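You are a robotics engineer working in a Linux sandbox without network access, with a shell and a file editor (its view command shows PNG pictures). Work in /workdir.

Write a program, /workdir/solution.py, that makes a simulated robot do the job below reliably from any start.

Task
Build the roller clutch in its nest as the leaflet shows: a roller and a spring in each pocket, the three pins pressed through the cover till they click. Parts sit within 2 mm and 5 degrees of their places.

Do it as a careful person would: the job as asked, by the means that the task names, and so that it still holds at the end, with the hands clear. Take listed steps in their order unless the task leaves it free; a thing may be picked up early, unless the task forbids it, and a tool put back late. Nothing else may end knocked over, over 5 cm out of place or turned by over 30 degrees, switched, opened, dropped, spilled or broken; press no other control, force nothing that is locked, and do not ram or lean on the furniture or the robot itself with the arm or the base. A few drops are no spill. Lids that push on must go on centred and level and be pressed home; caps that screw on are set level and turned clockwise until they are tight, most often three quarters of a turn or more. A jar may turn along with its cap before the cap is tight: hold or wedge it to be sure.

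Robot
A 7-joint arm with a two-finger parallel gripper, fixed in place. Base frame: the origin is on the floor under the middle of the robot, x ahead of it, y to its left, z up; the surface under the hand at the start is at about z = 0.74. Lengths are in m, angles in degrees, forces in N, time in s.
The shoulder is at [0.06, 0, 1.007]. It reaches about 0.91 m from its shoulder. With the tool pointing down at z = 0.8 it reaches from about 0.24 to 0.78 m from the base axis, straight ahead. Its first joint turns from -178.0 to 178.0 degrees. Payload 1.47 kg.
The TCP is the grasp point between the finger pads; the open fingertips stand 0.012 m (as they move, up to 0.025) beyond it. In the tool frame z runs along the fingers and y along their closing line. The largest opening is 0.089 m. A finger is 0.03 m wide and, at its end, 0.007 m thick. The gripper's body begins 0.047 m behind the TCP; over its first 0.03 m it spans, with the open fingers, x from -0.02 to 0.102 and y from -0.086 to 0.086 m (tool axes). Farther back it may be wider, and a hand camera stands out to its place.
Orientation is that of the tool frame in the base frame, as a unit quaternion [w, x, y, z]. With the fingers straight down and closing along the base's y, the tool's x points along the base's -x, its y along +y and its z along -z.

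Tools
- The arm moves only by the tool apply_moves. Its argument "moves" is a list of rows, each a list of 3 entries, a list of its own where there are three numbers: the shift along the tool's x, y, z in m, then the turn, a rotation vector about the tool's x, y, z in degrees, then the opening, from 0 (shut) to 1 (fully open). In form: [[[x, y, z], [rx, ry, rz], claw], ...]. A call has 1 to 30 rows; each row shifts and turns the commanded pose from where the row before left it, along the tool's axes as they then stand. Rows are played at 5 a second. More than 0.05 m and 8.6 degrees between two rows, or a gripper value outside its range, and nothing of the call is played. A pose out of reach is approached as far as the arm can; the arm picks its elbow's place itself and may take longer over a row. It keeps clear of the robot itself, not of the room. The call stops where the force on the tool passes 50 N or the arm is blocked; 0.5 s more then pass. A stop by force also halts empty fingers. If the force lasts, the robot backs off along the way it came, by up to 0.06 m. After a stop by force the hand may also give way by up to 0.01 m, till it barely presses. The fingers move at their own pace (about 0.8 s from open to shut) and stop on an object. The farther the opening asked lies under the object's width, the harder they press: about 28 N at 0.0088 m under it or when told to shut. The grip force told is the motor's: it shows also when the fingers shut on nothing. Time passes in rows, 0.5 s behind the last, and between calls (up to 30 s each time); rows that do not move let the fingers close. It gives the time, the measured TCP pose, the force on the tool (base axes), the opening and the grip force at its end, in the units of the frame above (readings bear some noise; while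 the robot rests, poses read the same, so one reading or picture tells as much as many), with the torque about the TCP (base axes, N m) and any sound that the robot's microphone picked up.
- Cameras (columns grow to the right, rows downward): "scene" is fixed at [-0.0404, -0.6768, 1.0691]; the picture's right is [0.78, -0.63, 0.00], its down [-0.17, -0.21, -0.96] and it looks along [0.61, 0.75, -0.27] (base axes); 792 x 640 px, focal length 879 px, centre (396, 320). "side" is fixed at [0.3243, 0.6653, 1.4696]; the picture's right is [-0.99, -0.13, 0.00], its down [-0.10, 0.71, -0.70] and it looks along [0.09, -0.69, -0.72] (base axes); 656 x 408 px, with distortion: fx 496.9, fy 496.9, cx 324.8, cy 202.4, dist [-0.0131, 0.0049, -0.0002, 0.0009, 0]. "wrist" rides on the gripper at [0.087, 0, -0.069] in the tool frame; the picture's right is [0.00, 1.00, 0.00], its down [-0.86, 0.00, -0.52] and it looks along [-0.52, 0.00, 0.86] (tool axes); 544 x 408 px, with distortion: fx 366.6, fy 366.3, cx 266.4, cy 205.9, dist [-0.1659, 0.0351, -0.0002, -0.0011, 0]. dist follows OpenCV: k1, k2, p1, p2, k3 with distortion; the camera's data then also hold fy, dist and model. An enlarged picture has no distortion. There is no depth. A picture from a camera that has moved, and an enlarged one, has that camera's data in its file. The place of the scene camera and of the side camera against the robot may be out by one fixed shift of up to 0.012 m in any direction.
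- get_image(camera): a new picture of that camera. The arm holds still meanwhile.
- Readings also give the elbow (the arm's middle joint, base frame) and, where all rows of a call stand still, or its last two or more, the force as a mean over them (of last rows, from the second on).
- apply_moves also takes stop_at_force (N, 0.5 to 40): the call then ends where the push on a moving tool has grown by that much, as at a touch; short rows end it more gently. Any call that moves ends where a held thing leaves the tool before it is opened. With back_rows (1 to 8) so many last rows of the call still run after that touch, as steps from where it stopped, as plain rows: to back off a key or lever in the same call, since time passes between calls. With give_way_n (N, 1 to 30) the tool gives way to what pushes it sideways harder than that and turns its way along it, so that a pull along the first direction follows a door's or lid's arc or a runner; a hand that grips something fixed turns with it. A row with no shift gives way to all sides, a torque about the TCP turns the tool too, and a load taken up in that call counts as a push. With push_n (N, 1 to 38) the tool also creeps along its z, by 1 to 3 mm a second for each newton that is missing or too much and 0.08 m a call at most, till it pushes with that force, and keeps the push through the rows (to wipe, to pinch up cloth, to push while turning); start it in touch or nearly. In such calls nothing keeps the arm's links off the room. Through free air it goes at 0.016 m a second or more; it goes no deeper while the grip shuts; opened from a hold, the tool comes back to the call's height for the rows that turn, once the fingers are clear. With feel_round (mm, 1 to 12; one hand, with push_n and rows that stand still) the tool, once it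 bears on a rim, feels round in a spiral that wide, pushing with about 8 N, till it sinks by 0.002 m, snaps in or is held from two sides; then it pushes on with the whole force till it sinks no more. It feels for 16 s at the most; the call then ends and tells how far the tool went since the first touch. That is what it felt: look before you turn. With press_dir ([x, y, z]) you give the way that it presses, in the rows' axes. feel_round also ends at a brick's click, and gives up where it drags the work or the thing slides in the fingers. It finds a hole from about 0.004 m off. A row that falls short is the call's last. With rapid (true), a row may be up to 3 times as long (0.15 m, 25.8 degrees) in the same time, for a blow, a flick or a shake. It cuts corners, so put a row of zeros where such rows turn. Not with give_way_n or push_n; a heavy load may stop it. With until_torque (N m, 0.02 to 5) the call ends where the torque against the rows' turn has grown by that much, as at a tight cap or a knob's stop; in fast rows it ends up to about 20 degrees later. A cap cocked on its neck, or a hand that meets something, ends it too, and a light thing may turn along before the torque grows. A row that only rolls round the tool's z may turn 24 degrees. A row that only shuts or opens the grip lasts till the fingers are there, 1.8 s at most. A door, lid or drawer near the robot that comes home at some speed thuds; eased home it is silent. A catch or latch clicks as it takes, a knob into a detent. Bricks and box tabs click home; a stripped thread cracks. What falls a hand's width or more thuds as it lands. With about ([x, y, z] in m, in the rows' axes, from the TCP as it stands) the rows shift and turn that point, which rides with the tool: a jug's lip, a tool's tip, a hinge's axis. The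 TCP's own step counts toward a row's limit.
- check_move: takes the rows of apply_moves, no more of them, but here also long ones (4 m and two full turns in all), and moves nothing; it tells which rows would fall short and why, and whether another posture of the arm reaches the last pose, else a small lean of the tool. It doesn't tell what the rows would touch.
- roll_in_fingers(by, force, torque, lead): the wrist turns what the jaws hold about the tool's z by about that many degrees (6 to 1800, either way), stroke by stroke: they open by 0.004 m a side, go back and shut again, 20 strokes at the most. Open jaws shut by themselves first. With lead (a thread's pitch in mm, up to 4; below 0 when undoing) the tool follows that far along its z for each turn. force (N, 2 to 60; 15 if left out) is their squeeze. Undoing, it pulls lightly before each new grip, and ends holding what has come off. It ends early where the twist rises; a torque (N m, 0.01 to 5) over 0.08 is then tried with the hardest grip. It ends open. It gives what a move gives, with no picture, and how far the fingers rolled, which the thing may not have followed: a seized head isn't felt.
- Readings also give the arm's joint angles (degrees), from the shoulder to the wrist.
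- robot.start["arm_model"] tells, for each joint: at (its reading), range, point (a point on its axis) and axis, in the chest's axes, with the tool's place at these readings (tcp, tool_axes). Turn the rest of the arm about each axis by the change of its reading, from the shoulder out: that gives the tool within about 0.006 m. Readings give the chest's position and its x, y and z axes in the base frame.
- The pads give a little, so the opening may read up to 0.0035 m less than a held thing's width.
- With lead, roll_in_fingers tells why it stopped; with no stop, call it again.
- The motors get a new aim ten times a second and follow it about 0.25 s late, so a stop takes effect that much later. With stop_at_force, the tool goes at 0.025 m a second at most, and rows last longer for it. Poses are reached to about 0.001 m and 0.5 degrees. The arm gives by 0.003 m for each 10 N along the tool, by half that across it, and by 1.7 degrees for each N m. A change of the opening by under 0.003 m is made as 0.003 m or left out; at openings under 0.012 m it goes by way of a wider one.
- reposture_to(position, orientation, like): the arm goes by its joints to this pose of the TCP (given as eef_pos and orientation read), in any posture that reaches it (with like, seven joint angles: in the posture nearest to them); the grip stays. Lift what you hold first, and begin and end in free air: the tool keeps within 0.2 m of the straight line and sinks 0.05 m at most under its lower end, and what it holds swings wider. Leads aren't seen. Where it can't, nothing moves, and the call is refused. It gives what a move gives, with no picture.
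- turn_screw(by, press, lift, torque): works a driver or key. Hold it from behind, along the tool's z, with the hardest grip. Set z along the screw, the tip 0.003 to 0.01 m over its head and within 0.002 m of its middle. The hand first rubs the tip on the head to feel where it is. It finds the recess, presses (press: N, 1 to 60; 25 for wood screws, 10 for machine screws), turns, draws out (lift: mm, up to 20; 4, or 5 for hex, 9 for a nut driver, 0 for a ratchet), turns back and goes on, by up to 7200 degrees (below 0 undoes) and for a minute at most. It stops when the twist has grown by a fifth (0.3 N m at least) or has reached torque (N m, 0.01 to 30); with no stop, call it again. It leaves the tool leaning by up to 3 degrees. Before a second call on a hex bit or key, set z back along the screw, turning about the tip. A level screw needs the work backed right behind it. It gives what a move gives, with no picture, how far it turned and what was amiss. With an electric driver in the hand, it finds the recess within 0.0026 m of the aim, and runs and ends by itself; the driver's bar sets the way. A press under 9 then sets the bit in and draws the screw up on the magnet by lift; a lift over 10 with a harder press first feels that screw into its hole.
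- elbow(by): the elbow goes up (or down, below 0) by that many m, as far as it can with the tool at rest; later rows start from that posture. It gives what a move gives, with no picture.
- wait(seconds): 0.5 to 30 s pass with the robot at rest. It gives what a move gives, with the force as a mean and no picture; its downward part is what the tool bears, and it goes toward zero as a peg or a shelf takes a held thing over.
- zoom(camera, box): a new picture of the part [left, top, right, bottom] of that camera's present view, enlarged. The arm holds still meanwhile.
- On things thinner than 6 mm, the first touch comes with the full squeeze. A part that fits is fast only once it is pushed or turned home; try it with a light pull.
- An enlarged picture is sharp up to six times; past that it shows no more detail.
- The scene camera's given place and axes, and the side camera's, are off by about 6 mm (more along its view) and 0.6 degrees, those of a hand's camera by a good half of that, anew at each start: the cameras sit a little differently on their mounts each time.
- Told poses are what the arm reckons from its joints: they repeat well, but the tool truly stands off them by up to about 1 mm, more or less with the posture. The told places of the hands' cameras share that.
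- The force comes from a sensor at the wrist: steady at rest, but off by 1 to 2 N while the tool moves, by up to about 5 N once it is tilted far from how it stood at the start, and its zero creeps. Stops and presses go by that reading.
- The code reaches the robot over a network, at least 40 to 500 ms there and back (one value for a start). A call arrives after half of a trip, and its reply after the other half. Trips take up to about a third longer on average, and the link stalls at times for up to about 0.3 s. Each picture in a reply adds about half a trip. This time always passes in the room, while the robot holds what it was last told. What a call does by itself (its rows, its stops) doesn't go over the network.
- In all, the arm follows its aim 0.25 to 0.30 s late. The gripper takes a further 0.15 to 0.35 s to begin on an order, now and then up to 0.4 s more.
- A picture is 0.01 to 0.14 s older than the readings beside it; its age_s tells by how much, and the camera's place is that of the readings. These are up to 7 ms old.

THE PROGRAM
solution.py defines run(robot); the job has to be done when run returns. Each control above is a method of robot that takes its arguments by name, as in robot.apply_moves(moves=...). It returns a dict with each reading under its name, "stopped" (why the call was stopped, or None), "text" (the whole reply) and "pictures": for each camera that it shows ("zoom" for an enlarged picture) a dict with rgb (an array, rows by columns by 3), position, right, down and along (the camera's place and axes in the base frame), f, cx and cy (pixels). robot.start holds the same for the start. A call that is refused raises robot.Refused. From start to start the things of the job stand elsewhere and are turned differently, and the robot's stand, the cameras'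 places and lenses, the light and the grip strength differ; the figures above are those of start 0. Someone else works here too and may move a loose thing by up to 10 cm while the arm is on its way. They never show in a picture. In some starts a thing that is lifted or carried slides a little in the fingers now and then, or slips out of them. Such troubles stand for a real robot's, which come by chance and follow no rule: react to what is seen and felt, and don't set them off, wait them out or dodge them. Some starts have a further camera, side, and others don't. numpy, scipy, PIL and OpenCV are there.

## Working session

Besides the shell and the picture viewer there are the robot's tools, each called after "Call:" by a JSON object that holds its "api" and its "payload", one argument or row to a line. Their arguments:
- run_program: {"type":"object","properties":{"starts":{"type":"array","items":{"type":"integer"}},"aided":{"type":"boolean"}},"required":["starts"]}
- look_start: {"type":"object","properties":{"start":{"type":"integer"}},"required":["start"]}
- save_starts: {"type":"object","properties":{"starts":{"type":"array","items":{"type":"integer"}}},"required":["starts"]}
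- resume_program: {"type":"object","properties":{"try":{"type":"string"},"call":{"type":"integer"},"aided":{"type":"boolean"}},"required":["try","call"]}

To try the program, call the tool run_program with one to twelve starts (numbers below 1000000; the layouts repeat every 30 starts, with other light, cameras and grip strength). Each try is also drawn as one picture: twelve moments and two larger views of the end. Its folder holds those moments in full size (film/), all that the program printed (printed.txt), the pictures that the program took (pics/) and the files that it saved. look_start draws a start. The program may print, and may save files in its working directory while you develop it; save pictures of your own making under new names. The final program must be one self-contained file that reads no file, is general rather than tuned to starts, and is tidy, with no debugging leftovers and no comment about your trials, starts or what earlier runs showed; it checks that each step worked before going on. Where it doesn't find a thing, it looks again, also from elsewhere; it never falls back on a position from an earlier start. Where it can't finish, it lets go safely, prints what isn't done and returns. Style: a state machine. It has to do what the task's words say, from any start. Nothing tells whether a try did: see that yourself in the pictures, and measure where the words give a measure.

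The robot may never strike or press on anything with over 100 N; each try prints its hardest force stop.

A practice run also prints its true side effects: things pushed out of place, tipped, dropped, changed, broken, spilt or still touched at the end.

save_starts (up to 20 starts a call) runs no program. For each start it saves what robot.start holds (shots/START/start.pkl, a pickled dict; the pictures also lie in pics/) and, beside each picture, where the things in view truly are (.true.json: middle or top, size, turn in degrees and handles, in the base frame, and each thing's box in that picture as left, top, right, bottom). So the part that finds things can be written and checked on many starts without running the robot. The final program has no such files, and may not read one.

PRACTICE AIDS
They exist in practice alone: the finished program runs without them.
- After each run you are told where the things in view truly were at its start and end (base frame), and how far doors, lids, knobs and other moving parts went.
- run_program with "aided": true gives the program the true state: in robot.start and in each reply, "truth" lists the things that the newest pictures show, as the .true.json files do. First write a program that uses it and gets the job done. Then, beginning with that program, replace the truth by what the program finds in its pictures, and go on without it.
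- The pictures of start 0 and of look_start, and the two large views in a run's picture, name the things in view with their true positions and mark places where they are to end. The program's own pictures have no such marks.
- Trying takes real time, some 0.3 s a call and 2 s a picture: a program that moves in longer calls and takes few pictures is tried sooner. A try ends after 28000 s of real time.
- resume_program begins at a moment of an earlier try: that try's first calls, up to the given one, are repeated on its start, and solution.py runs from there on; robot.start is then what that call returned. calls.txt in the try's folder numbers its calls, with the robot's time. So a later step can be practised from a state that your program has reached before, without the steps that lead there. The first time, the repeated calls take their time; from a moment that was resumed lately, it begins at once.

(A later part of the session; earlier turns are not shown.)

```bash
cd /workdir && sed -n 270,520p src/h_job.py; cat dev/dbg.py
```

```text
    def survey(self):
        """Maps the bench and all loose parts; each survey looks from other places than the last."""
        self.arm.rise(240)
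        self.arm.opening = self.LOOKING_OPENING
        self.surveys += 1
        stagger, views = (0, 35, -30)[self.surveys % 3 - 1], []
        for (radius, pitch), way in zip(((385, 8), (545, 16), (690, 24)), (1, -1, 1)):
            self.arm.unwind()
            radius += stagger
            ends = np.degrees(np.arcsin(np.clip((self.housing.p[1] + vec(-310, 310) + stagger) / radius, -0.8, 0.8)))
            count = int(np.radians(ends[1] - ends[0]) * radius / 240) + 2
            views += self.sweep(radius, pitch, np.linspace(*ends, count)[::way])
        self.bench = self.bench or Bench(self.housing, views)
        self.bench.learn(views)
        larger = []
        for kind in (seat.kind for seat in self.seats if seat.kind not in SMALL and not seat.filled):
            where = grown(shrunk(self.bench.bare, 8), SHAPES[kind].radius + 22) & (from_point(self.housing.p) > 70)
            found = find_large(views, kind, where & self.bench.zone)
            if found and found.score > 0.33:
                larger.append(found)
        self.bench.settle(larger)
        self.part, self.parts = None, larger + find_small(views, self.bench, larger)
        return self.choose if self.surveys == 1 else self.search_housing

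    def search_housing(self):
        """Looks for a part that has come down on the clutch itself."""
        if not all(seat.filled for seat in self.seats_of(self.seat.kind)):
            views = [self.look_down(twist, pitch, 190) for twist, pitch in ((70, 0), (0, 19), (-70, 0))]
            stray = find_on_housing(views, self.seat.kind, self.housing, self.bench.hue)
            if stray and stray.score > 0.38:
                self.parts.append(stray)
        return self.choose

    # -- states: fetching a part

    def choose(self):
        """Takes the next seat in the leaflet's order, and the likeliest part for it."""
        self.unsure = False
        seat = next((seat for seat in self.seats if not seat.done), None)
        if seat is None:
            return self.finish
        if seat is not self.seat:
            self.seat, self.mishaps, self.searches = seat, 0, 0
        strays = [part for part in self.parts if part.level > 28]
        if seat.filled and not strays:
            return self.press
        self.part = max(strays or [part for part in self.parts if part.kind == seat.kind], default=None,
                        key=lambda part: part.score - 0.15 * sum(apart(part.middle, old.p) < 25 for old in self.shunned))
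        if self.part:
            return self.approach
        self.searches += 1
        if self.searches > self.MOST_SEARCHES:
            print(f"No {seat.kind} can be found.")
            return self.finish
        return self.survey

    def approach(self):
        """Looks closely at the part and settles on a grasp."""
        arm, part, side = self.arm, self.part, self.fitting_turn()[1]
        arm.opening = self.LOOKING_OPENING
        arm.unwind()
        grasp = best_grasp(part, side, self.obstacles(), self.shunned, bearing(part.middle))
        for _ in range(3):
            yaw, pitch = (grasp.yaw, np.clip(grasp.pitch, 0, 35)) if grasp else (bearing(part.middle), 30)
            pose = self.inspect(yaw, pitch)
            if pose is None:
                print(f"The {part.kind} is not where it was seen.")
                self.parts.remove(part)
                if part.score < 0.4:
                    return self.choose
                raise Mishap("the bench has changed")
            part.pose, part.score = pose, 1.0
            grasp = best_grasp(part, side, self.obstacles(), self.shunned, yaw)
            if grasp is None:
                self.shunned.append(Grasp("none", part.middle, 0, 0, 0, 0))
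                raise Mishap(f"the {part.kind} cannot be grasped where it is")
            if abs(wrap(grasp.yaw - yaw)) < 12:
                break
        self.grasp = grasp
        return self.pick

    def pick(self):
        arm, grasp, part = self.arm, self.grasp, self.part
        arm.opening = grasp.opening
        over = grasp.tool.shifted((part.corners[:, 2].max() + 4 - grasp.tool(hand_points(grasp.opening))[:, 2].min()) * UP)
        self.shunned.append(grasp)
        self.travel(over)
        if not arm.feel(grasp.tool, force=4) and arm.pose.p[2] > grasp.p[2] + 1.5:
            raise Mishap(f"the fingers met something on their way down to the {part.kind}")
        arm.grip(0)
        if not grasp.width - 3.5 < arm.width < grasp.width + 2:
            raise Mishap(f"the fingers closed to {arm.width:.1f} mm, not on the {part.kind}")
        self.shunned.pop()
        arm.gripped = arm.width
        self.held = arm.pose.inverse() @ part.pose
        self.held.p[1] -= self.held(part.shape.middle)[1]
        return self.carry if grasp.purpose == "fit" and not self.seat.filled else self.set_down

    def set_down(self):
        """Takes the held part to a free spot, and stands it up there if the grasp allows that."""
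        arm, part = self.arm, self.part
        stays_lying = self.grasp.purpose == "shift" and not part.upright and part.kind in SMALL

        def place():
            pitch = self.grasp.pitch if stays_lying else np.clip(self.righting_pitch(), SHALLOWEST - 8, STEEPEST + 4)
            return free_spot(part, self.held, pitch, self.bench, self.obstacles())

        goal, before = place(), self.held
        self.travel(goal.shifted(12 * UP))
        if self.sight_held() and self.held is not before:
            goal = place()
            self.travel(goal.shifted(12 * UP))
        arm.move(goal.shifted(5 * UP))
        arm.feel(goal.shifted(-3 * UP), force=2, stride=1.0)
        part.pose = arm.pose @ self.held
        self.let_go(25)
        return self.recover if self.unsure else self.choose

    # -- states: fitting it

    def carry(self):
        """Brings the part over its seat, and measures the housing and the part in the fingers there."""
        arm, seat, before = self.arm, self.seat, self.held
        goal = self.tool_at(seat.rim + 12)
        if seat.kind in SMALL:
            self.travel(*self.way_round(goal), goal)
            self.locate_housing(arm.look_at(self.housing((0, 0, HOUSING_TOP)), 52))
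        else:
            self.travel(goal)
        if not self.sight_held() or abs(self.righting_pitch()) > 8 or abs(self.held.p[0] - before.p[0]) > 4:
            raise Mishap(f"the {seat.kind} sits badly in the fingers")
        return self.insert

    def wedge_in(self, offset, slant):
        """Slips the spring in at a slant between the pocket's end and a roller that is in its way."""
        frame, edge = self.housing @ self.seat.pose, vec(0, -4.35, 0)
        upright = frame.inverse() @ self.tool_at(POCKET_FLOOR).shifted(offset)

        def leaning(angle, along, depth):
            """The spring's low edge that far from the pocket's end and that deep in it."""
            place = (0, POCKET_END - SPRING_PLACE - along, HOUSING_TOP - POCKET_FLOOR - depth)
            return frame @ Pose(place, turn(x=angle)) @ Pose(-edge) @ upright

        width, slope = 8.7 * np.cos(np.radians(slant)), np.tan(np.radians(slant))
        self.arm.move(self.tool_at(self.seat.rim + 6), leaning(slant, 0.5, -3))
        way = [leaning(slant, 0.5, 0.5 * slope - 0.3), leaning(slant, width + 0.5, (width + 0.5) * slope - 0.5)]
        way += [leaning(angle, 8.7 * np.cos(np.radians(angle)) + 0.5, width * slope) for angle in np.linspace(slant, 0, 5)[1:]]
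        return self.arm.feel(*way, force=12, stride=1.0)

    def attempts(self):
        """Offsets from the seat (outward, round the housing) to try in turn, each with a slant for a spring."""
        offsets = [(0, 0), (0.8, 0), (-0.8, 0), (0, 0.8), (0, -0.8), (1.7, 0), (-1.7, 0), (0, 1.6), (0, -1.6)]
        straight = [(offset, 0) for offset in offsets]
        if self.seat.kind != "spring":
            return straight
        crowding = next(seat.along for seat in self.seats_of("roller") if seat.outward == self.seat.outward)
        slanted = [((out, 0), 20 if crowding < 5 else 30) for out in (0, 0.7, -0.7, 0, 1.3, -1.3)]
        return straight[:4] + slanted[:3] + straight[5:7] if crowding < 1.2 else slanted

    def insert(self):
        """Lowers the part into its seat as far as the fingers can follow, trying round about where it catches."""
        arm, seat = self.arm, self.seat
        floor = HOUSING_TOP + COVER_PLATE * (seat.kind in ("pin", "cover"))
        tips = self.tool_at(0)(hand_points(round(arm.width)))[:, 2].min()
        foot = max(seat.pose.p[2] - 1.0, floor + 0.6 - tips)
        deep = 41.0 if seat.kind == "pin" else foot + (0.8 if seat.kind == "ring" else 2.2)
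        for offset, slant in self.attempts():
            offset = turn(z=self.housing.yaw + seat.outward) @ (*offset, 0)
            arm.move(self.tool_at(seat.rim + 2.5).shifted(offset))
            unloaded = arm.force
            if slant and not self.wedge_in(offset, slant):
                arm.move(arm.aim.shifted(6 * UP), settle=1)
                continue
            arm.feel(self.tool_at(foot).shifted(offset), force=4, stride=1.2)
            arm.work_down(self.tool_at(deep).p[2], unloaded, 14 if seat.kind in ("pin", "cover") or slant else 8)
            reached = (arm.pose @ self.held).p[2]
            if reached < HOLDS[seat.kind].entered:
                arm.relax(unloaded)
                self.let_go(seat.rim + self.part.shape.height + 3 - reached - tips)
                self.parts.remove(self.part)
                seat.felt = seat.kind in ("roller", "spring") and reached < deep + 0.5
                return self.check if seat.felt else self.press
            arm.move(arm.aim.shifted((seat.rim + 2.5 - reached + arm.pose.p[2] - arm.aim.p[2]) * UP), settle=1)
        raise Mishap(f"the {seat.kind} does not go into its place")

    def press(self):
        """Presses the part home with the fingertips, and feels whether its top is where it should be."""
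        arm, seat, hold = self.arm, self.seat, HOLDS[self.seat.kind]
        top = seat.pose.p[2] + SHAPES[seat.kind].height
        top = max(top, HOUSING_TOP) if seat.kind in SMALL else top
        spot = self.housing(seat.pose.p + hold.offset * toward(seat.outward))
        goal = tool_pose((*spot[:2], top + fingertip(hold.pressing[0])), self.fitting_turn()[0])
        arm.grip(hold.pressing[0])
        self.travel(goal.shifted(max(62 - top, 18) * UP))
        unloaded, clicks = arm.force, arm.clicks
        if arm.feel(goal.shifted(4 * UP), force=4, stride=2.5):
            arm.feel(goal.shifted(-3 * UP), force=4, stride=1.0)
        arm.work_down(goal.p[2] + 0.8, unloaded, hold.pressing[1])
        proud = arm.pose.p[2] - goal.p[2]
        arm.move(goal.shifted(max(70 - top, 25) * UP), settle=1)
        seat.felt = -2 < proud < (1.9 if arm.clicks > clicks else 1.4)
        if not seat.felt:
            raise Mishap(f"the top of the {seat.kind} is {proud:.1f} mm off its height")
        return self.check

    def check(self):
        """Looks whether the part is in its seat; after a mishap, and at the end of a step, at all seats of its kind."""
        seat, alike = self.seat, self.seats_of(self.seat.kind)
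        twist = np.clip(wrap(self.arm.aim.yaw - bearing(self.housing.p)), -70, 70)
        view = self.look_down(twist, 19, 160)
        if seat.kind != "cover":
            self.locate_housing(view)
        for other in alike if self.unsure or seat is alike[-1] else [seat]:
            self.look_into(other, view)
        if seat.kind == "cover" and seat.filled:
            self.locate_housing(view)
        if self.unsure:
            return self.survey
        if not seat.filled:
            raise Mishap(f"the {seat.kind} is not seen in its place")
        return self.choose

    # -- states: trouble and the end

    def recover(self):
        """Sets down what is still held, gets clear and looks at everything afresh."""
        arm = self.arm
        if arm.gripped and self.mishaps <= self.MOST_MISHAPS + 1:
            arm.move(arm.aim.shifted(30 * UP))
            return self.set_down
        self.held = None
        arm.grip(min(arm.width + 8, FULL_OPENING))
        arm.rise(150)
        if self.mishaps > self.MOST_MISHAPS:
            return self.finish
        arm.unwind()
        return self.check if self.bench else self.find_housing

    def finish(self):
        self.arm.rise(220)
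        return None


def run(robot):
    Job(robot).run()


# ================= development logging
import time as _t, os as _os, sys as _sys, random as _random
_CFG=dict(drop=0,displace=0,drops=0,stop=99,mishaps=5)
#CFG
np.set_printoptions(precision=2,suppress=True,linewidth=200)
_LOG=open('log.txt','w'); _N=[0]; _J=[None]; _T={}; _RNG=_random.Random(); _L={}
_NAMES={'clutch roller':'roller','accordion spring':'spring','bronze thrust ring':'ring','inner race':'race','clutch cover':'cover','locking pin':'pin'}
def _p(*a): print(*a,file=_LOG,flush=True)
def _draw(v,shape,pose,name):
    im=v.rgb[...,::-1].copy()
    for u in v.trace(shape,pose)[1]: cv2.circle(im,tuple(np.int32(u*16)),13,(0,0,255),-1,cv2.LINE_AA,4)
    cv2.imwrite(f'o{_N[0]:04d}_{name}.jpg',im)
def _things(o):
    t=o.get('truth') or []
    if isinstance(t,dict): t=t.get('things',[])
    return [(_NAMES[x['name']],np.array(x['centre'])*1e3-[0,0,740],x['yaw'],x['tilt']) for x in t if x['name'] in _NAMES]
class _R:
    def __init__(s,r): s.r=r; s.start=r.start; s.Refused=r.Refused; s.drops=0
    def __getattr__(s,k):
        def f(**kw):
            j=_J[0]; o=None
            if k=='apply_moves' and j.arm.gripped and s.drops<_CFG['drops'] and _L.get('state') in('carry','insert'):
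                rows=kw['moves']; rate=_CFG['drop'].get(j.part.kind,0) if isinstance(_CFG['drop'],dict) else _CFG['drop']
                at=next((i for i in range(len(rows)) if _RNG.random()<rate),None)
                if at is not None:
                    s.drops+=1; w=(j.arm.width+3.5)/89
                    cut=rows[:at]+[[r[0],r[1],w] for r in (rows[at:at+3]+[[[0,0,0],[0,0,0],0]]*3)[:4]]
                    o=dict(s.r.apply_moves(**{**kw,'moves':cut[:30]})); o['stopped']='INJECTED the held thing left the tool'
            if o is None: o=getattr(s.r,k)(**kw)
            _N[0]+=1
            if k=='zoom': _T['now']=_things(o); _T.setdefault('all',[]).extend(_T['now'])
            else:
                a=j.arm; p=1000*vec(*o['eef_pos'])-a.origin
                opt={x:y for x,y in kw.items() if x not in('moves','position','orientation','like')}
                extra=[x for x in o if x not in ('stopped','text','clock','eef_pos','orientation','ft_force','ft_torque','grip_width','gripper_force','joint angles','elbow','chest position','chest axes','pictures','truth','mean force',"joints allow a turn about the tool's z of") and not x.startswith('stopped in')]
                _p(f"   #{_N[0]} t{o['clock']} {k} n{len(kw.get('moves',[]))} {opt or ''} p{np.round(p,1)} e{np.round(p-a.aim.p,1)} w{o['grip_width']*1e3:.1f} F{o['ft_force']} J{np.int32(o['joint angles']).tolist()}",(o['stopped'] or '')[:90])
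                if extra and k!='elbow': _p('  NOTE',_N[0],{x:o[x] for x in extra})
            return o
        return f
def _wrap(cls,name,after):
    g=getattr(cls,name)
    def f(*a,**k):
        r=g(*a,**k); after(r,*a,**k); return r
    f.__name__=name; setattr(cls,name,f)
def _locals(cls,name,after):
    """calls after(locals, result) when the method returns"""
    g=getattr(cls,name); code=g.__code__
    def f(*a,**k):
        box={}
        def prof(fr,ev,arg):
            if ev=='return' and fr.f_code is code: box.update(fr.f_locals)
        old=_sys.getprofile(); _sys.setprofile(prof)
        try: return g(*a,**k)
        finally:
            _sys.setprofile(old)
            try: after(box)
            except Exception as e: _p('  (log)',name,repr(e))
    f.__name__=name; setattr(cls,name,f)
def _state(name):
    g=getattr(Job,name)
    def f(s):
        _L['state']=name
        _p(f"{name} #{_N[0]} {s.seat.kind}{s.seats.index(s.seat)}")
        if name=='survey': _T['all']=[]
        if name=='approach' and s.seats.index(s.seat)>=_CFG['stop']: return s.finish
        try: return g(s)
        except Exception as e: _p('!!',name,repr(e)); raise
    f.__name__=name; setattr(Job,name,f)
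def _d(p): return f'{p.kind} {np.round(p.middle,1)} y{p.pose.yaw:.0f} t{p.pose.tilt:.0f}{"m" if np.linalg.det(p.pose.axes)<0 else ""} s{p.score:.2f}'
def _near(kind,p):
    c=[t for t in _T.get('now',[]) if t[0]==kind and np.linalg.norm(t[1]-p)<14]
    return min(c,key=lambda t:np.linalg.norm(t[1]-p)) if c else None
def _surveyed(r,s):
    _p('  parts',' | '.join(_d(p) for p in s.parts if p.score>0.25))
    seen=[]
    for t in _T['all']:
        if any(np.linalg.norm(t[1]-q)<3 for q in seen): continue
        seen.append(t[1])
        if not any(p.kind==t[0] and np.linalg.norm(p.middle-t[1])<7 for p in s.parts+s.built()):
            _p(f'  MISSED {t[0]} {t[1]} r{apart(t[1],s.housing.p):.0f} y{t[2]} t{t[3]}')
_wrap(Job,'search_housing',_surveyed)
_wrap(Job,'survey',lambda r,s:_surveyed(r,s) if s.surveys==1 else 0)
_wrap(Job,'approach',lambda r,s:_p(f'  grasp {s.grasp.purpose} {s.grasp.p} tw{wrap(s.grasp.yaw-bearing(s.grasp.p)):.0f} pitch{s.grasp.pitch} c{s.grasp.cost:.2f} o{s.grasp.opening}') if r==s.pick else 0)
def _sh(b):
    _p(f"  housing {b['self'].housing.p[:2]} yaw{b['self'].housing.yaw:.2f} z{b['pose'].p[2]:.1f} s{b['score']:.2f}")
_locals(Job,'locate_housing',_sh)
def _hd(b):
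    s=b['self']; e=b['held']; h=b['tool'].inverse()@b['pose']; m=b['shape'].middle
    t=_near(s.part.kind,(s.arm.pose@e)(m)); tr=f" true{np.round(s.arm.pose.inverse()(t[1]+[0,0,740]-s.arm.origin)-e(m),1)} t{t[3]}" if t else ''
    _p(f"  held exp{e.p} dfoot{h.p-e.p} dmid{h(m)-e(m)} rot{Rotation.from_matrix(h.axes@e.axes.T).as_rotvec(degrees=True)} s{b['score']:.2f}{tr}"); _draw(b['view'],b['shape'],b['pose'],'held')
_locals(Job,'sight_held',_hd)
_locals(Job,'insert',lambda b:_p(f"  reached {b['reached']:.1f} offset {np.round(turn(z=-b['self'].housing.yaw-b['seat'].outward)@b['offset'],1)[:2]} slant {b['slant']}"))
def _li(b):
    s,seat,e=b['self'],b['seat'],b['error']; t=_near(seat.kind,b['pose'](SHAPES[seat.kind].middle))
    tr=f" true{np.round(b['place'].inverse()(t[1])-SHAPES[seat.kind].middle,1)} y{wrap(t[2]-b['place'].yaw,180 if seat.kind=='spring' else 120):.0f} t{t[3]}" if t else ''
    _p(f"  seat {seat.kind}{s.seats.index(seat)} {int(seat.filled)} d{np.round(e.p,1)} y{e.yaw:.1f} s{b['score']:.2f}{tr}")
_locals(Job,'look_into',_li)
_locals(Job,'press',lambda b:_p(f"  proud {b['proud']:.1f} clicks {b['arm'].clicks}"))
_wrap(Job,'gauge',lambda r,s:_p(f'  origin {s.arm.origin}'))
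_ta=Job.tool_at
def _tool_at(s,foot):
    p=_ta(s,foot)
    if s.seat.kind=='roller' and _CFG['displace']:
        t=_L.setdefault(id(s.seat),_RNG.uniform(1.5,9.3) if _RNG.random()<_CFG['displace'] else 0)
        p=p.shifted(t*toward(s.housing.yaw+s.seat.outward+90))
    return p
Job.tool_at=_tool_at
_id=identify
def identify(views,kinds,spot,level,reach,hue=None):
    r=_id(views,kinds,spot,level,reach,hue)
    if reach==6:
        t=_near(kinds[0],r.middle if r else spot)
        _p('  inspect',_d(r) if r else None,'foot',r.level.round(1) if r else '','moved',np.round(r.middle-spot,1) if r else '',f'true{t[1]} y{t[2]} t{t[3]}' if t else '')
        if r:
            for i,v in enumerate(views): _draw(v,r.shape,r.pose,f'part{i}')
    return r
_foh=find_on_housing
def find_on_housing(*a):
    r=_foh(*a); _p('  stray',_d(r) if r else None); return r
_cal=reconcile
def reconcile(v,p):
    r=_cal(v,p); _p('  calib',len(v),r[0].p,Rotation.from_matrix(r[0].axes).as_rotvec(degrees=True),r[1].p,r[1].yaw); return r
for _n in ('find_housing','calibrate','survey','search_housing','approach','pick','set_down','carry','insert','press','check','recover','finish'): _state(_n)
def run(robot):
    import resource,traceback
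    _RNG.seed(int(np.asarray(robot.start['pictures']['wrist']['rgb'],int).sum())+_CFG.get('seed',0))
    j=Job(_R(robot)); _J[0]=j; j.MOST_MISHAPS=_CFG['mishaps']
    try: j.run()
    except Exception: _p('CRASH',traceback.format_exc()); raise
    _p('cpu',round(_t.process_time()),'done',sum(s.done for s in j.seats),'clock',j.arm.reply['clock'])
```

```bash
cd /workdir && cat dev/lg.sh dev/f.sh dev/sum.py dev/show.py dev/lib.py; ls runs | tail -30; python3 dev/sum.py 014 | cut -c1-220 | head -150
```

```text
#!/bin/sh
# lg.sh run pattern before after : compact log excerpt
grep -n -B${3:-6} -A${4:-6} -- "$2" /workdir/runs/$1/log.txt | sed 's/^[0-9]*[-:]//; s/apply_moves //; s/  */ /g; s/stop_at_force/saf/; s/{.rapid.: False}//; s/{.rapid.: True}/R/; s/; the commanded.*//' | cut -c1-${5:-170}
#!/bin/sh
sed 's/apply_moves //; s/  */ /g; s/stop_at_force/saf/; s/{.rapid.: False}//; s/{.rapid.: True}/R/; s/; the commanded.*//; s/stopped in row/row/; s/: the force on.*//' | if [ "$1" = J ]; then cat; else sed 's/ J\[[^]]*\]//'; fi | cut -c1-${2:-150}
import sys,re,glob
for d in sorted(glob.glob(f'/workdir/runs/{sys.argv[1]}*')):
    A=open(d+'/log.txt').read().splitlines(); L=[l for l in A if not l.startswith('   #')]; T='\n'.join(L)
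    print('==',d.split('/')[-1],L[-1][:60] if L[-1].startswith('cpu') else 'CUT '+L[-1][:100])
    cur='';out=[];st=''
    for i,l in enumerate(A):
        g=re.match(r'(\w+) #(\d+) (\w*)',l)
        if g: cur=g[3]; n=g[2]; st=g[1]
        if l.startswith('!!'): out.append(f'\n  !{cur}#{n} '+re.sub(r"; the commanded.*|Mishap|the move ended early |stopped in |[()']| out of the fingers",'',l[3:])[:80]+('*' if 'INJECTED' in A[i-1]+A[i-2] else ''))
        if l.startswith('  MISSED'): out.append('['+re.sub(r'[ .]+',' ',l.strip())+']')
        g=re.match(r'  stray (.*) s(0\.(3[0-9]|[4-9].))',l)
        if g: out.append('['+re.sub(r' +',' ',l.strip())+']')
        if 'reposture' in l: out.append('[unwind]')
        g=re.match(r'  grasp (shift|erect).*pitch(\d+|-\d+)',l)
        if g: out.append(f'[{g[1]} {cur} p{g[2]}]')
        g=re.match(r'  held .*dfoot\[(.*?)\] dmid.*rot\[(.*?)\] s(\S+)(.*)',l)
        if g:
            a=[float(x) for x in g[1].split()]; r=[float(x) for x in g[2].split()]
            if abs(a[0]*.77+a[2]*.64)>1.5 or abs(a[2])>2.5 or abs(r[1])>3 or float(g[3])<0.35: out.append(f'[slid {cur}#{n} x{a[0]:.1f} z{a[2]:.1f} r{r[1]:.0f} s{g[3]}{re.sub(" +"," ",g[4])}]')
        g=re.match(r'  reached (\S+) offset \[(.*?)\] slant (\d+)',l)
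        if g and (any(float(x) for x in g[2].split()) or g[3]!='0'): out.append(f'[{cur} {",".join(g[2].split())}{" slant" if g[3]!="0" else ""}]')
        g=re.match(r'  proud (\S+)',l)
        if g and abs(float(g[1]))>0.9: out.append(f'[{cur} PROUD {g[1]}]')
        g=re.match(r'  inspect (None|.* s0.[0-3])',l)
        if g: out.append(f'[unseen {cur}#{n}]')
    print(' ',' '.join(out))
    P={};Q={}
    for g in re.finditer(r'seat (\w+) 1 d\[(.*?)\] y(\S+) s\S+(?: true.*y(\S+))?',T): P[g[1]]=g
    print('  t',*[g[2].split()[1] for k,g in P.items() if k[:2]=='ro'],'| yaw',*[g[3]+(f'({g[4]})' if g[4] else '') for k,g in P.items() if k[0] in'sc'],'| snaps',T.count("'snap'"))
import sys,os; sys.path.insert(0,'/workdir/dev')
from lib import *; from mont import mont
run,cols,w=sys.argv[1],int(sys.argv[2]),int(sys.argv[3]); P=pics(run); fs=[]
for a in sys.argv[4:]:
    n=min(k for k in P if k>=int(a)); im=cv2.imread(P[n]); cv2.putText(im,str(n),(4,24),0,0.8,(0,255,255),2); fs.append(im)
if os.path.exists('/workdir/pics/a.png'): os.remove('/workdir/pics/a.png')
mont(fs,'/workdir/pics/a.png',cols,w); print(fs[0].shape)
import json,glob,cv2,numpy as np,pickle
def load(f):
    w=json.load(open(f[:-4]+'.json')); w['rgb']=cv2.imread(f)[...,::-1].copy(); return w
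NAMES={'clutch roller':'roller','accordion spring':'spring','bronze thrust ring':'ring','inner race':'race','clutch cover':'cover','locking pin':'pin'}
def truth(s):
    T={}
    for f in glob.glob(f'/workdir/shots/{s%30}/pics/*.true.json'):
        for t in json.load(open(f))['things']:
            if t['name'] in NAMES: T[tuple(t['centre'])]=(NAMES[t['name']],np.array(t['centre'])*1e3-[0,0,740],t['yaw'],t['tilt'])
    return list(T.values())
def draw(v,shape,pose,im=None,col=(0,0,255)):
    im=v.rgb[...,::-1].copy() if im is None else im
    for u in v.trace(shape,pose)[1]: cv2.circle(im,tuple(np.int32(u*16)),14,col,-1,cv2.LINE_AA,4)
    return im
np.set_printoptions(precision=2,suppress=True,linewidth=150)
def pics(run):
    """call number -> picture file"""
    d=glob.glob(f'/workdir/runs/{run}')[0]
    calls=[int(l.split()[0]) for l in open(d+'/calls.txt') if l.split()[-1]=='zoom']
    files=sorted(glob.glob(d+'/pics/*_zoom.png'),key=lambda f:int(f.split('/')[-1].split('_')[0]))
    return dict(zip(calls,files))
def run_setup(run,core):
    import re
    T=open(glob.glob(f'/workdir/runs/{run}')[0]+'/log.txt').read()
    g=re.search(r'calib \d+ \[(.*?)\] \[(.*?)\] \[(.*?)\] (\S+)',T); f=lambda s:np.array([float(x) for x in s.split()])
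    err=core.Pose(f(g[1]),core.turn(*f(g[2]))); org=f(re.search(r'origin \[(.*?)\]',T)[1])
    H=core.Pose(f(g[3])*(1,1,0),core.turn(z=float(g[4]))); P=pics(run)
    def view(n):
        v=core.View(load(P[min(k for k in P if k>=n)]),err,org)
        for box in core.hand_boxes(26)[:6]: v.hide(v.tool(list(core.product(*zip(*box)))))
        return v
    return T,H,view
008_start10
008_start11
008_start13
008_start28
008_start7
009_start0
009_start1
009_start11
009_start13
009_start2
009_start21
009_start4
009_start7
010_start0
011_start0
011_start30
012_start0
012_start3
013_start1
013_start11
013_start2
013_start3
014_start11
014_start12
014_start2
014_start3
014_start5
014_start6
014_start8
014_start9
== 014_start11 cpu 113 done 14 clock 813.4
  [shift roller7 p10] [shift spring8 p30] 
  !cover14#349 carry the part slipped [MISSED cover [629 146 30 ] r96 y138 0 t27] [MISSED pin [605 141 12 ] r87 y18 0 t31] [MISSED cover [629 146 30 ] r96 y138 0 t27] [MISSED pin [605 141 12 ] r87 y18 0 t31] [MISSED cove
  t 0.3 -0.6 -0.1 0.5 0.1 0.4 | yaw 0.3(-0) 0.5(2) 0.2(-0) 0.5(2) -0.0(1) -0.8(-0) | snaps 0
== 014_start12 cpu 202 done 7 clock 964.9
  
  !ring0#66 pick the fingers closed to 0.0 mm, not on the ring [MISSED roller [607 556 9 ] r339 y-153 0 t0] [MISSED ring [303 5 4 ] r342 y-179 0 t0] [unseen ring0#113] [MISSED race [ 441 -221 17 ] r459 y-171 0 t0] [shift
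  !roller2#254 pick the fingers met something on their way down to the roller [stray roller [596.8 206.4 41.6] y61 t86 s0.30] [MISSED spring [668 412 9 ] r217 y-96 0 t0] [shift roller2 p10] [unseen roller4#362] 
  !roller4#362 approach the bench has changed [stray roller [575.6 187.7 42.3] y179 t98 s0.30] [shift roller6 p20] 
  !roller6#455 pick the fingers met something on their way down to the roller [stray roller [545.1 198.5 41.9] y120 t76 s0.33] [unseen roller6#508] [unseen roller7#529] [unseen roller7#533] 
  !roller7#538 approach row 5: the force on the tool passed its limit at 50 N the readings are  [MISSED roller [607 556 9 ] r338 y-153 0 t0] [unseen roller7#591] 
  !roller7#591 approach the bench has changed [stray roller [545.3 198.6 42.7] y121 t78 s0.33] [MISSED spring [450 232 9 ] r120 y145 0 t0] 
  !roller7#647 approach row 10: the force on the tool passed its limit at 50 N the readings are [stray roller [545.1 198.6 42.5] y121 t75 s0.36] 
  !roller7#704 approach row 3: the held thing left the tool [stray roller [545.1 198.5 42.3] y121 t76 s0.35] [MISSED roller [607 556 9 ] r339 y-153 0 t0] [unseen roller7#758] [unseen roller7#762] [unseen roller7#766] [un
  !roller7#774 approach row 5: the force on the tool passed its limit at 50 N the readings are  [stray roller [544.4 206.2 41.7] y-144 t92 s0.31] [shift roller7 p50] 
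  !roller7#833 pick the fingers met something on their way down to the roller
  t -0.4 0.3 -0.2 0.2 -0. | yaw | snaps 0
== 014_start2 cpu 34 done 18 clock 856.9
  [MISSED spring [691 296 9 ] r176 y-21 0 t0] [shift roller7 p20] [shift spring8 p0] [shift spring8 p0] [erect spring8 p63] [shift spring11 p0]
  t 0.3 0.1 -0.2 0.2 0.1 0.6 | yaw 0.3(1) -0.8(-0) 0.3(-0) 0.2(-0) -0.1(-0) 0.4(-0) 0.5(-39) | snaps 3
== 014_start3 cpu 52 done 18 clock 796.5
  [MISSED roller [691 209 9 ] r151 y-141 0 t0] [shift roller2 p10] [unseen roller7#210] [unseen roller7#214] [unseen roller7#218] [unwind] [unseen roller7#222] [unseen roller7#228] [unseen roller7#232] [unseen roller7#23
  !roller7#259 approach the roller cannot be grasped where it is [stray roller [576.2 89. 42.2] y0 t89 s0.35] [spring10 0.,0. slant] [shift spring12 p10]
  t -0.5 0.2 1.3 0.9 -0.3 -0.5 | yaw -0.8(-0) -1.0(-0) 2.5(3) 0.7(2) -1.3(-0) -1.2(-2) 0.5(-38) | snaps 3
== 014_start5 cpu 51 done 18 clock 764.9
  [unseen roller2#114] 
  !roller2#114 approach the bench has changed [stray roller [575.4 139.2 41.3] y-179 t98 s0.31] [shift spring8 p0] [shift spring11 p10]
  t -0.5 -0.3 0.6 -0.1 0.3 0.3 | yaw 0.4(-0) 0.1(-0) -0.2(-0) 0.1(-0) -2.5(-2) -0.8(-0) -0.2(-39) | snaps 3
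== 014_start6 cpu 110 done 7 clock 878.6
  
  !roller6#187 pick row 6: the force on the tool passed its limit at 50 N the readings are from [stray roller [544.3 98.7 43.2] y120 t75 s0.31] [MISSED spring [643 36 9 ] r113 y-10 0 t0] [unseen roller7#258] 
  !roller7#258 approach the bench has changed [stray roller [544.3 99.5 45.1] y-46 t53 s0.30] [unseen roller7#315] 
  !roller7#315 approach the bench has changed [unwind] [stray roller [595.8 107.1 43.9] y60 t83 s0.32] [unseen roller7#374] 
  !roller7#374 approach the bench has changed [unseen roller7#432] 
  !roller7#432 approach the bench has changed [MISSED spring [643 36 9 ] r113 y-10 0 t0] [unseen roller7#494] [unseen roller7#498] 
  !roller7#498 approach the bench has changed [unwind] [stray roller [537.5 129.5 42.1] y60 t86 s0.30] [unseen roller7#558] 
  !roller7#558 approach the bench has changed
  t -0.5 -0.1 0.3 -0.4 0.4 | yaw | snaps 0
== 014_start8 cpu 95 done 18 clock 1650.4
  [unwind] [shift roller3 p10] [spring8 -0.8,-0.] [shift spring11 p0] [shift spring11 p0] [shift spring11 p0] [shift spring11 p0] [shift spring11 p0] [shift spring11 p0] [shift spring11 p0] [shift spring11 p0] [shift spr
  !spring11#842 set_down the part slipped [stray spring [544.9 -50.1 41.2] y-150 t83 s0.37] [MISSED spring [430 84 9 ] r179 y80 0 t0] [shift spring11 p0] [erect spring11 p63] [unwind] [stray spring [545.2 -50.1 41. ] y-1
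  t 0.7 -0.2 -0.1 0.3 0.3 -0.4 | yaw -0.7(1) 2.1(4) -1.4(-3) -1.0(0) -0.6(-2) -1.1(0) 0.9(-38) | snaps 3
== 014_start9 cpu 194 done 11 clock 1105.8
  [unseen roller2#101] 
  !roller2#101 approach the bench has changed [stray roller [624.8 87.3 43. ] y180 t96 s0.32] [roller3 -0.,-1.6] 
  !roller3#192 insert the roller does not go into its place [stray roller [624.8 87.5 43. ] y-180 t94 s0.32] [MISSED roller [473 93 9 ] r147 y-176 0 t0] [MISSED pin [518 -60 12 ] r204 y-169 0 t0] 
  !roller4#331 approach the arm fell short [unwind] [stray roller [588. 128.1 45.8] y46 t56 s0.34] [MISSED roller [453 88 9 ] r167 y61 0 t0] [unseen roller4#387] [unseen roller4#391] [unseen roller7#448] [unseen roller7#
  !roller7#499 pick the fingers met something on their way down to the roller [unwind] [stray roller [594.4 95.9 41.6] y-58 t93 s0.35] [spring10 0.,0. slant] 
  !spring11#639 pick row 6: the force on the tool passed its limit at 50 N the readings are from [stray spring [594.6 97.7 42.6] y27 t102 s0.43] [unseen spring11#694] 
  !spring11#694 approach the bench has changed [stray spring [594.6 97.7 42.6] y27 t101 s0.41] [unseen spring11#756] 
  !spring11#756 approach the bench has changed [stray spring [594.5 97.9 43.4] y29 t98 s0.43] 
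  !spring11#814 approach the spring cannot be grasped where it is [stray spring [594.4 97.8 42.6] y30 t98 s0.41] [unseen spring11#872] [unseen spring11#872] 
  !spring11#872 approach the bench has changed [stray spring [594.6 98.1 43. ] y28 t97 s0.45] [unseen spring11#934] 
  !spring11#934 approach the bench has changed
  t -0.3 0.5 1.9 0.7 0.3 -0.3 | yaw -1.4(-1) -1.0(-3) -0.5(-2) | snaps 0
```

```bash
cd /workdir && ls runs/014_start12 && grep -n "parts\|MISSED" runs/014_start12/log.txt | cut -c1-900 | head -12; sed -n '/^approach #24[0-9]/,/^survey/p' runs/014_start12/log.txt | head -40 | dev/f.sh
```

```text
calls.txt
film
film.png
log.txt
o0066_part0.jpg
o0066_part1.jpg
o0117_part0.jpg
o0117_part1.jpg
o0161_part0.jpg
o0161_part1.jpg
o0166_held.jpg
o0174_part0.jpg
o0174_part1.jpg
o0179_held.jpg
o0234_part0.jpg
o0234_part1.jpg
o0239_held.jpg
o0254_part0.jpg
o0254_part1.jpg
o0311_part0.jpg
o0311_part1.jpg
o0316_held.jpg
o0324_part0.jpg
o0324_part1.jpg
o0330_held.jpg
o0341_part0.jpg
o0341_part1.jpg
o0347_held.jpg
o0421_part0.jpg
o0421_part1.jpg
o0427_held.jpg
o0438_part0.jpg
o0438_part1.jpg
o0444_held.jpg
o0455_part0.jpg
o0455_part1.jpg
o0512_part0.jpg
o0512_part1.jpg
o0516_part0.jpg
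o0516_part1.jpg
o0522_held.jpg
o0538_part0.jpg
o0538_part1.jpg
o0651_part0.jpg
o0651_part1.jpg
o0762_part0.jpg
o0762_part1.jpg
o0766_part0.jpg
o0766_part1.jpg
o0770_part0.jpg
o0770_part1.jpg
o0833_part0.jpg
o0833_part1.jpg
pics
printed.txt
solution.py
32:  parts ring [389.5  35.7   4.6] y-0 t0 s0.68 | race [ 441.4 -220.8   16.5] y0 t0 s0.73 | cover [663.1  -8.3   8. ] y2 t0 s0.50 | spring [434.1 271.6  10.1] y70 t0 s0.72 | spring [668.2 412.   10.8] y82 t0 s0.71 | spring [737.2 405.6  10.2] y129 t0 s0.64 | pin [ 618.7 -183.6   11.9] y0 t0 s0.61 | spring [450.7 232.4  11.6] y140 t0 s0.60 | spring [730.2 299.9   9.2] y18 t0 s0.58 | roller [606.7 555.8   9.6] y0 t0 s0.55 | spring [595.8 304.1  11.2] y64 t0m s0.54 | pin [537.4   4.6  13.6] y-0 t0 s0.51 | pin [645.7 106.2  12.2] y0 t0 s0.40 | roller [717.6 182.6   9.3] y-0 t0 s0.40 | roller [723.8 149.1   9.3] y0 t0 s0.38 | roller [666.4 366.5   9.9] y0 t0 s0.33 | roller [399.2 467.8   9. ] y0 t0 s0.33 | roller [702.  333.1   9. ] y-0 t0 s0.32
68:  parts ring [ 440.9 -232.     2.6] y0 t0 s0.35 | race [ 441.6 -220.8   16.8] y0 t0 s0.72 | cover [663.6  -8.5   8.2] y2 t0 s0.54 | pin [ 618.9 -183.6   11.9] y-0 t0 s0.67 | pin [538.5   5.6  11.8] y0 t0 s0.59 | spring [450.4 233.2  10.1] y146 t0 s0.59 | spring [434.  272.9  10. ] y67 t0 s0.58 | spring [730.5 299.5   9.2] y9 t0m s0.53 | spring [596.4 305.1  11.2] y80 t0 s0.48 | roller [664.9 366.   10.4] y0 t0 s0.47 | roller [701.3 332.2   9.6] y0 t0 s0.47 | pin [645.8 105.9  12.5] y0 t0 s0.43 | roller [722.3 148.7  10.1] y0 t0 s0.42 | roller [397.9 466.7   9.4] y0 t0 s0.41 | spring [736.2 406.7   9.9] y50 t0 s0.40 | roller [717.4 183.5   9.6] y0 t0 s0.30 | roller [839.  411.5   9.9] y133 t60 s0.27 | spring [669.4 414.6   5.3] y129 t89 s0.26
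69:  MISSED roller [607. 556.   9.] r339 y-153.0 t0
70:  MISSED ring [303.   5.   4.] r342 y-179.0 t0
93:  parts ring [301.9   5.4   4.4] y-0 t0 s0.65 | cover [662.8  -8.1   7.6] y2 t0 s0.56 | spring [668.  412.3  11.4] y85 t0 s0.66 | spring [730.2 299.7   9.5] y15 t0 s0.66 | spring [737.6 405.8  10. ] y127 t0 s0.65 | spring [434.8 272.5  10. ] y66 t0 s0.65 | roller [724.  148.4   9.6] y-0 t0 s0.53 | roller [606.5 555.6   9.6] y-0 t0 s0.53 | pin [536.9   4.7  13.4] y-0 t0 s0.52 | spring [595.6 305.3  11.1] y78 t0 s0.49 | pin [ 619.1 -183.3   12.2] y0 t0 s0.47 | spring [450.4 231.9  10.9] y146 t0m s0.45 | roller [717.4 182.5   9.4] y0 t0 s0.42 | roller [397.8 467.3   8.8] y0 t0 s0.38 | roller [701.7 332.6   9.7] y0 t0 s0.35 | roller [ 442.6 -225.9   10.1] y90 t48 s0.34 | roller [ 442.1 -207.1   10.1] y2 t48 s0.34 | pin [644.7 106.4  12.7] y-0 t0 s0.33 | roller [666.4 366.8  10. ] y0 t0 s0.33
94:  MISSED race [ 441. -221.   17.] r459 y-171.0 t0
158:  parts race [ 441.5 -220.8   16.5] y0 t0 s0.74 | cover [663.1  -8.2   7.7] y2 t0 s0.57 | spring [434.2 271.5  10. ] y70 t0 s0.68 | spring [668.2 412.4  11.4] y81 t0 s0.67 | spring [737.7 405.8  10.3] y128 t0 s0.65 | pin [ 618.7 -183.4   11.9] y0 t0 s0.62 | spring [450.9 232.2  12. ] y143 t0 s0.61 | pin [537.3   4.8  13.5] y-0 t0 s0.55 | spring [730.8 299.6   9.8] y6 t0m s0.53 | roller [606.6 555.9   9.5] y0 t0 s0.52 | spring [595.5 304.2  11.6] y61 t0m s0.48 | roller [717.8 182.4   9.7] y0 t0 s0.39 | pin [645.7 106.3  12.6] y0 t0 s0.39 | roller [664.8 365.9   9.9] y0 t0 s0.38 | roller [724.3 149.2   8.9] y-0 t0 s0.36 | roller [701.8 332.6   9.6] y-0 t0 s0.33 | roller [399.2 467.6   9. ] y-0 t0 s0.33 | pin [554.  596.8  17.7] y3 t95 s0.26 | roller [646.4 -66.7   4.4] y85 t87 s0.26 | roller [492.  586.1   6.4] y-81 t91 s0.25
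228:  parts cover [663.3  -8.6   8.2] y2 t0 s0.53 | pin [ 618.6 -183.8   11.9] y-0 t0 s0.64 | pin [538.5   5.4  11.8] y0 t0 s0.59 | spring [730.8 299.4   9.8] y12 t0m s0.58 | spring [450.6 233.3  10. ] y145 t0 s0.58 | spring [434.3 273.1  10.1] y68 t0 s0.57 | roller [701.5 332.7   9.1] y0 t0 s0.50 | spring [597.2 304.3  10. ] y77 t0 s0.46 | roller [665.8 365.6   8.8] y0 t0 s0.46 | roller [489.3 578.6   6.3] y-80 t91 s0.46 | spring [737.9 405.5  10. ] y111 t0m s0.45 | roller [606.6 555.8   9.3] y0 t0 s0.41 | roller [398.3 466.7   9.6] y-0 t0 s0.40 | roller [717.6 183.8   9.8] y0 t0 s0.33 | pin [645.8 105.9  12.4] y-0 t0 s0.31 | roller [723.1 148.3   9.8] y0 t0 s0.30 | spring [669.4 415.2   2.8] y158 t89 s0.27 | roller [641.6 -67.2   4.2] y-86 t90 s0.27 | roller [630.6 579.4   6.2] y102 t87 s0.27
229:  MISSED spring [668. 412.   9.] r217 y-96.0 t0
336:  parts cover [663.   -7.9   7.7] y2 t0 s0.54 | spring [737.7 405.8   9.8] y127 t0 s0.65 | spring [434.9 272.6  10.7] y65 t0 s0.64 | spring [730.  299.8   9.8] y16 t0 s0.61 | roller [723.9 148.6   9.8] y-0 t0 s0.55 | roller [606.5 555.7   9.5] y0 t0 s0.52 | pin [537.    5.1  13.4] y-0 t0 s0.52 | spring [595.5 305.4  11.7] y81 t0 s0.50 | pin [ 619.4 -183.2   12.1] y0 t0 s0.48 | spring [449.9 231.5  10.4] y145 t0 s0.45 | pin [645.4 106.6  12.8] y-0 t0 s0.42 | roller [717.4 182.7   9.7] y0 t0 s0.41 | spring [668.3 414.3  11.5] y83 t0 s0.38 | roller [397.8 467.1   9.6] y0 t0 s0.35 | roller [503.5 152.3  14.1] y180 t93 s0.26
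423:  parts cover [663.1  -8.3   8.4] y2 t0 s0.47 | spring [434.4 271.3  10.1] y69 t0 s0.69 | spring [668.5 412.3  10.6] y81 t0 s0.69 | spring [738.  405.6   9.4] y129 t0 s0.64 | pin [ 618.3 -183.4   11.9] y0 t0 s0.63 | spring [451.1 232.1  12.1] y141 t0 s0.60 | spring [731.  299.5   9.5] y7 t0m s0.55 | roller [606.8 556.2   8.6] y-0 t0 s0.53 | spring [595.9 303.9  10.9] y62 t0m s0.50 | pin [537.4   4.5  13.9] y-0 t0 s0.45 | pin [645.8 106.1  12.8] y-0 t0 s0.38 | roller [893.1 -51.1   6.6] y-129 t98 s0.35 | roller [399.  467.5   9.3] y0 t0 s0.31 | roller [492.6 584.5  18. ] y-74 t91 s0.27 | roller [528.8 -69.9  19.4] y93 t88 s0.27 | roller [631.8 586.4   5. ] y95 t85 s0.27
513:  parts cover [663.4  -8.3   8.3] y2 t0 s0.50 | pin [ 618.6 -183.4   11.9] y-0 t0 s0.66 | spring [434.2 273.    9.8] y67 t0 s0.61 | spring [730.6 299.5  10. ] y12 t0m s0.61 | spring [450.6 233.3   9.7] y145 t0 s0.56 | pin [538.4   5.7  11.8] y0 t0 s0.56 | spring [596.5 305.1  11. ] y79 t0 s0.48 | spring [735.2 407.4   6.1] y131 t0 s0.46 | roller [489.6 578.6   6.2] y-80 t91 s0.41 | pin [644.5 105.8  13.1] y-0 t0 s0.35
```

```bash
cd /workdir && ls runs/014_start12/film | head -20; ls shots/12/pics
```

```text
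00_0s.png
01_35s.png
02_72s.png
03_124s.png
04_155s.png
05_226s.png
06_294s.png
07_416s.png
08_516s.png
09_712s.png
10_832s.png
11_965s.png
000_scene.json
000_scene.png
000_scene.true.json
000_side.json
000_side.png
000_side.true.json
000_wrist.json
000_wrist.png
000_wrist.true.json
```

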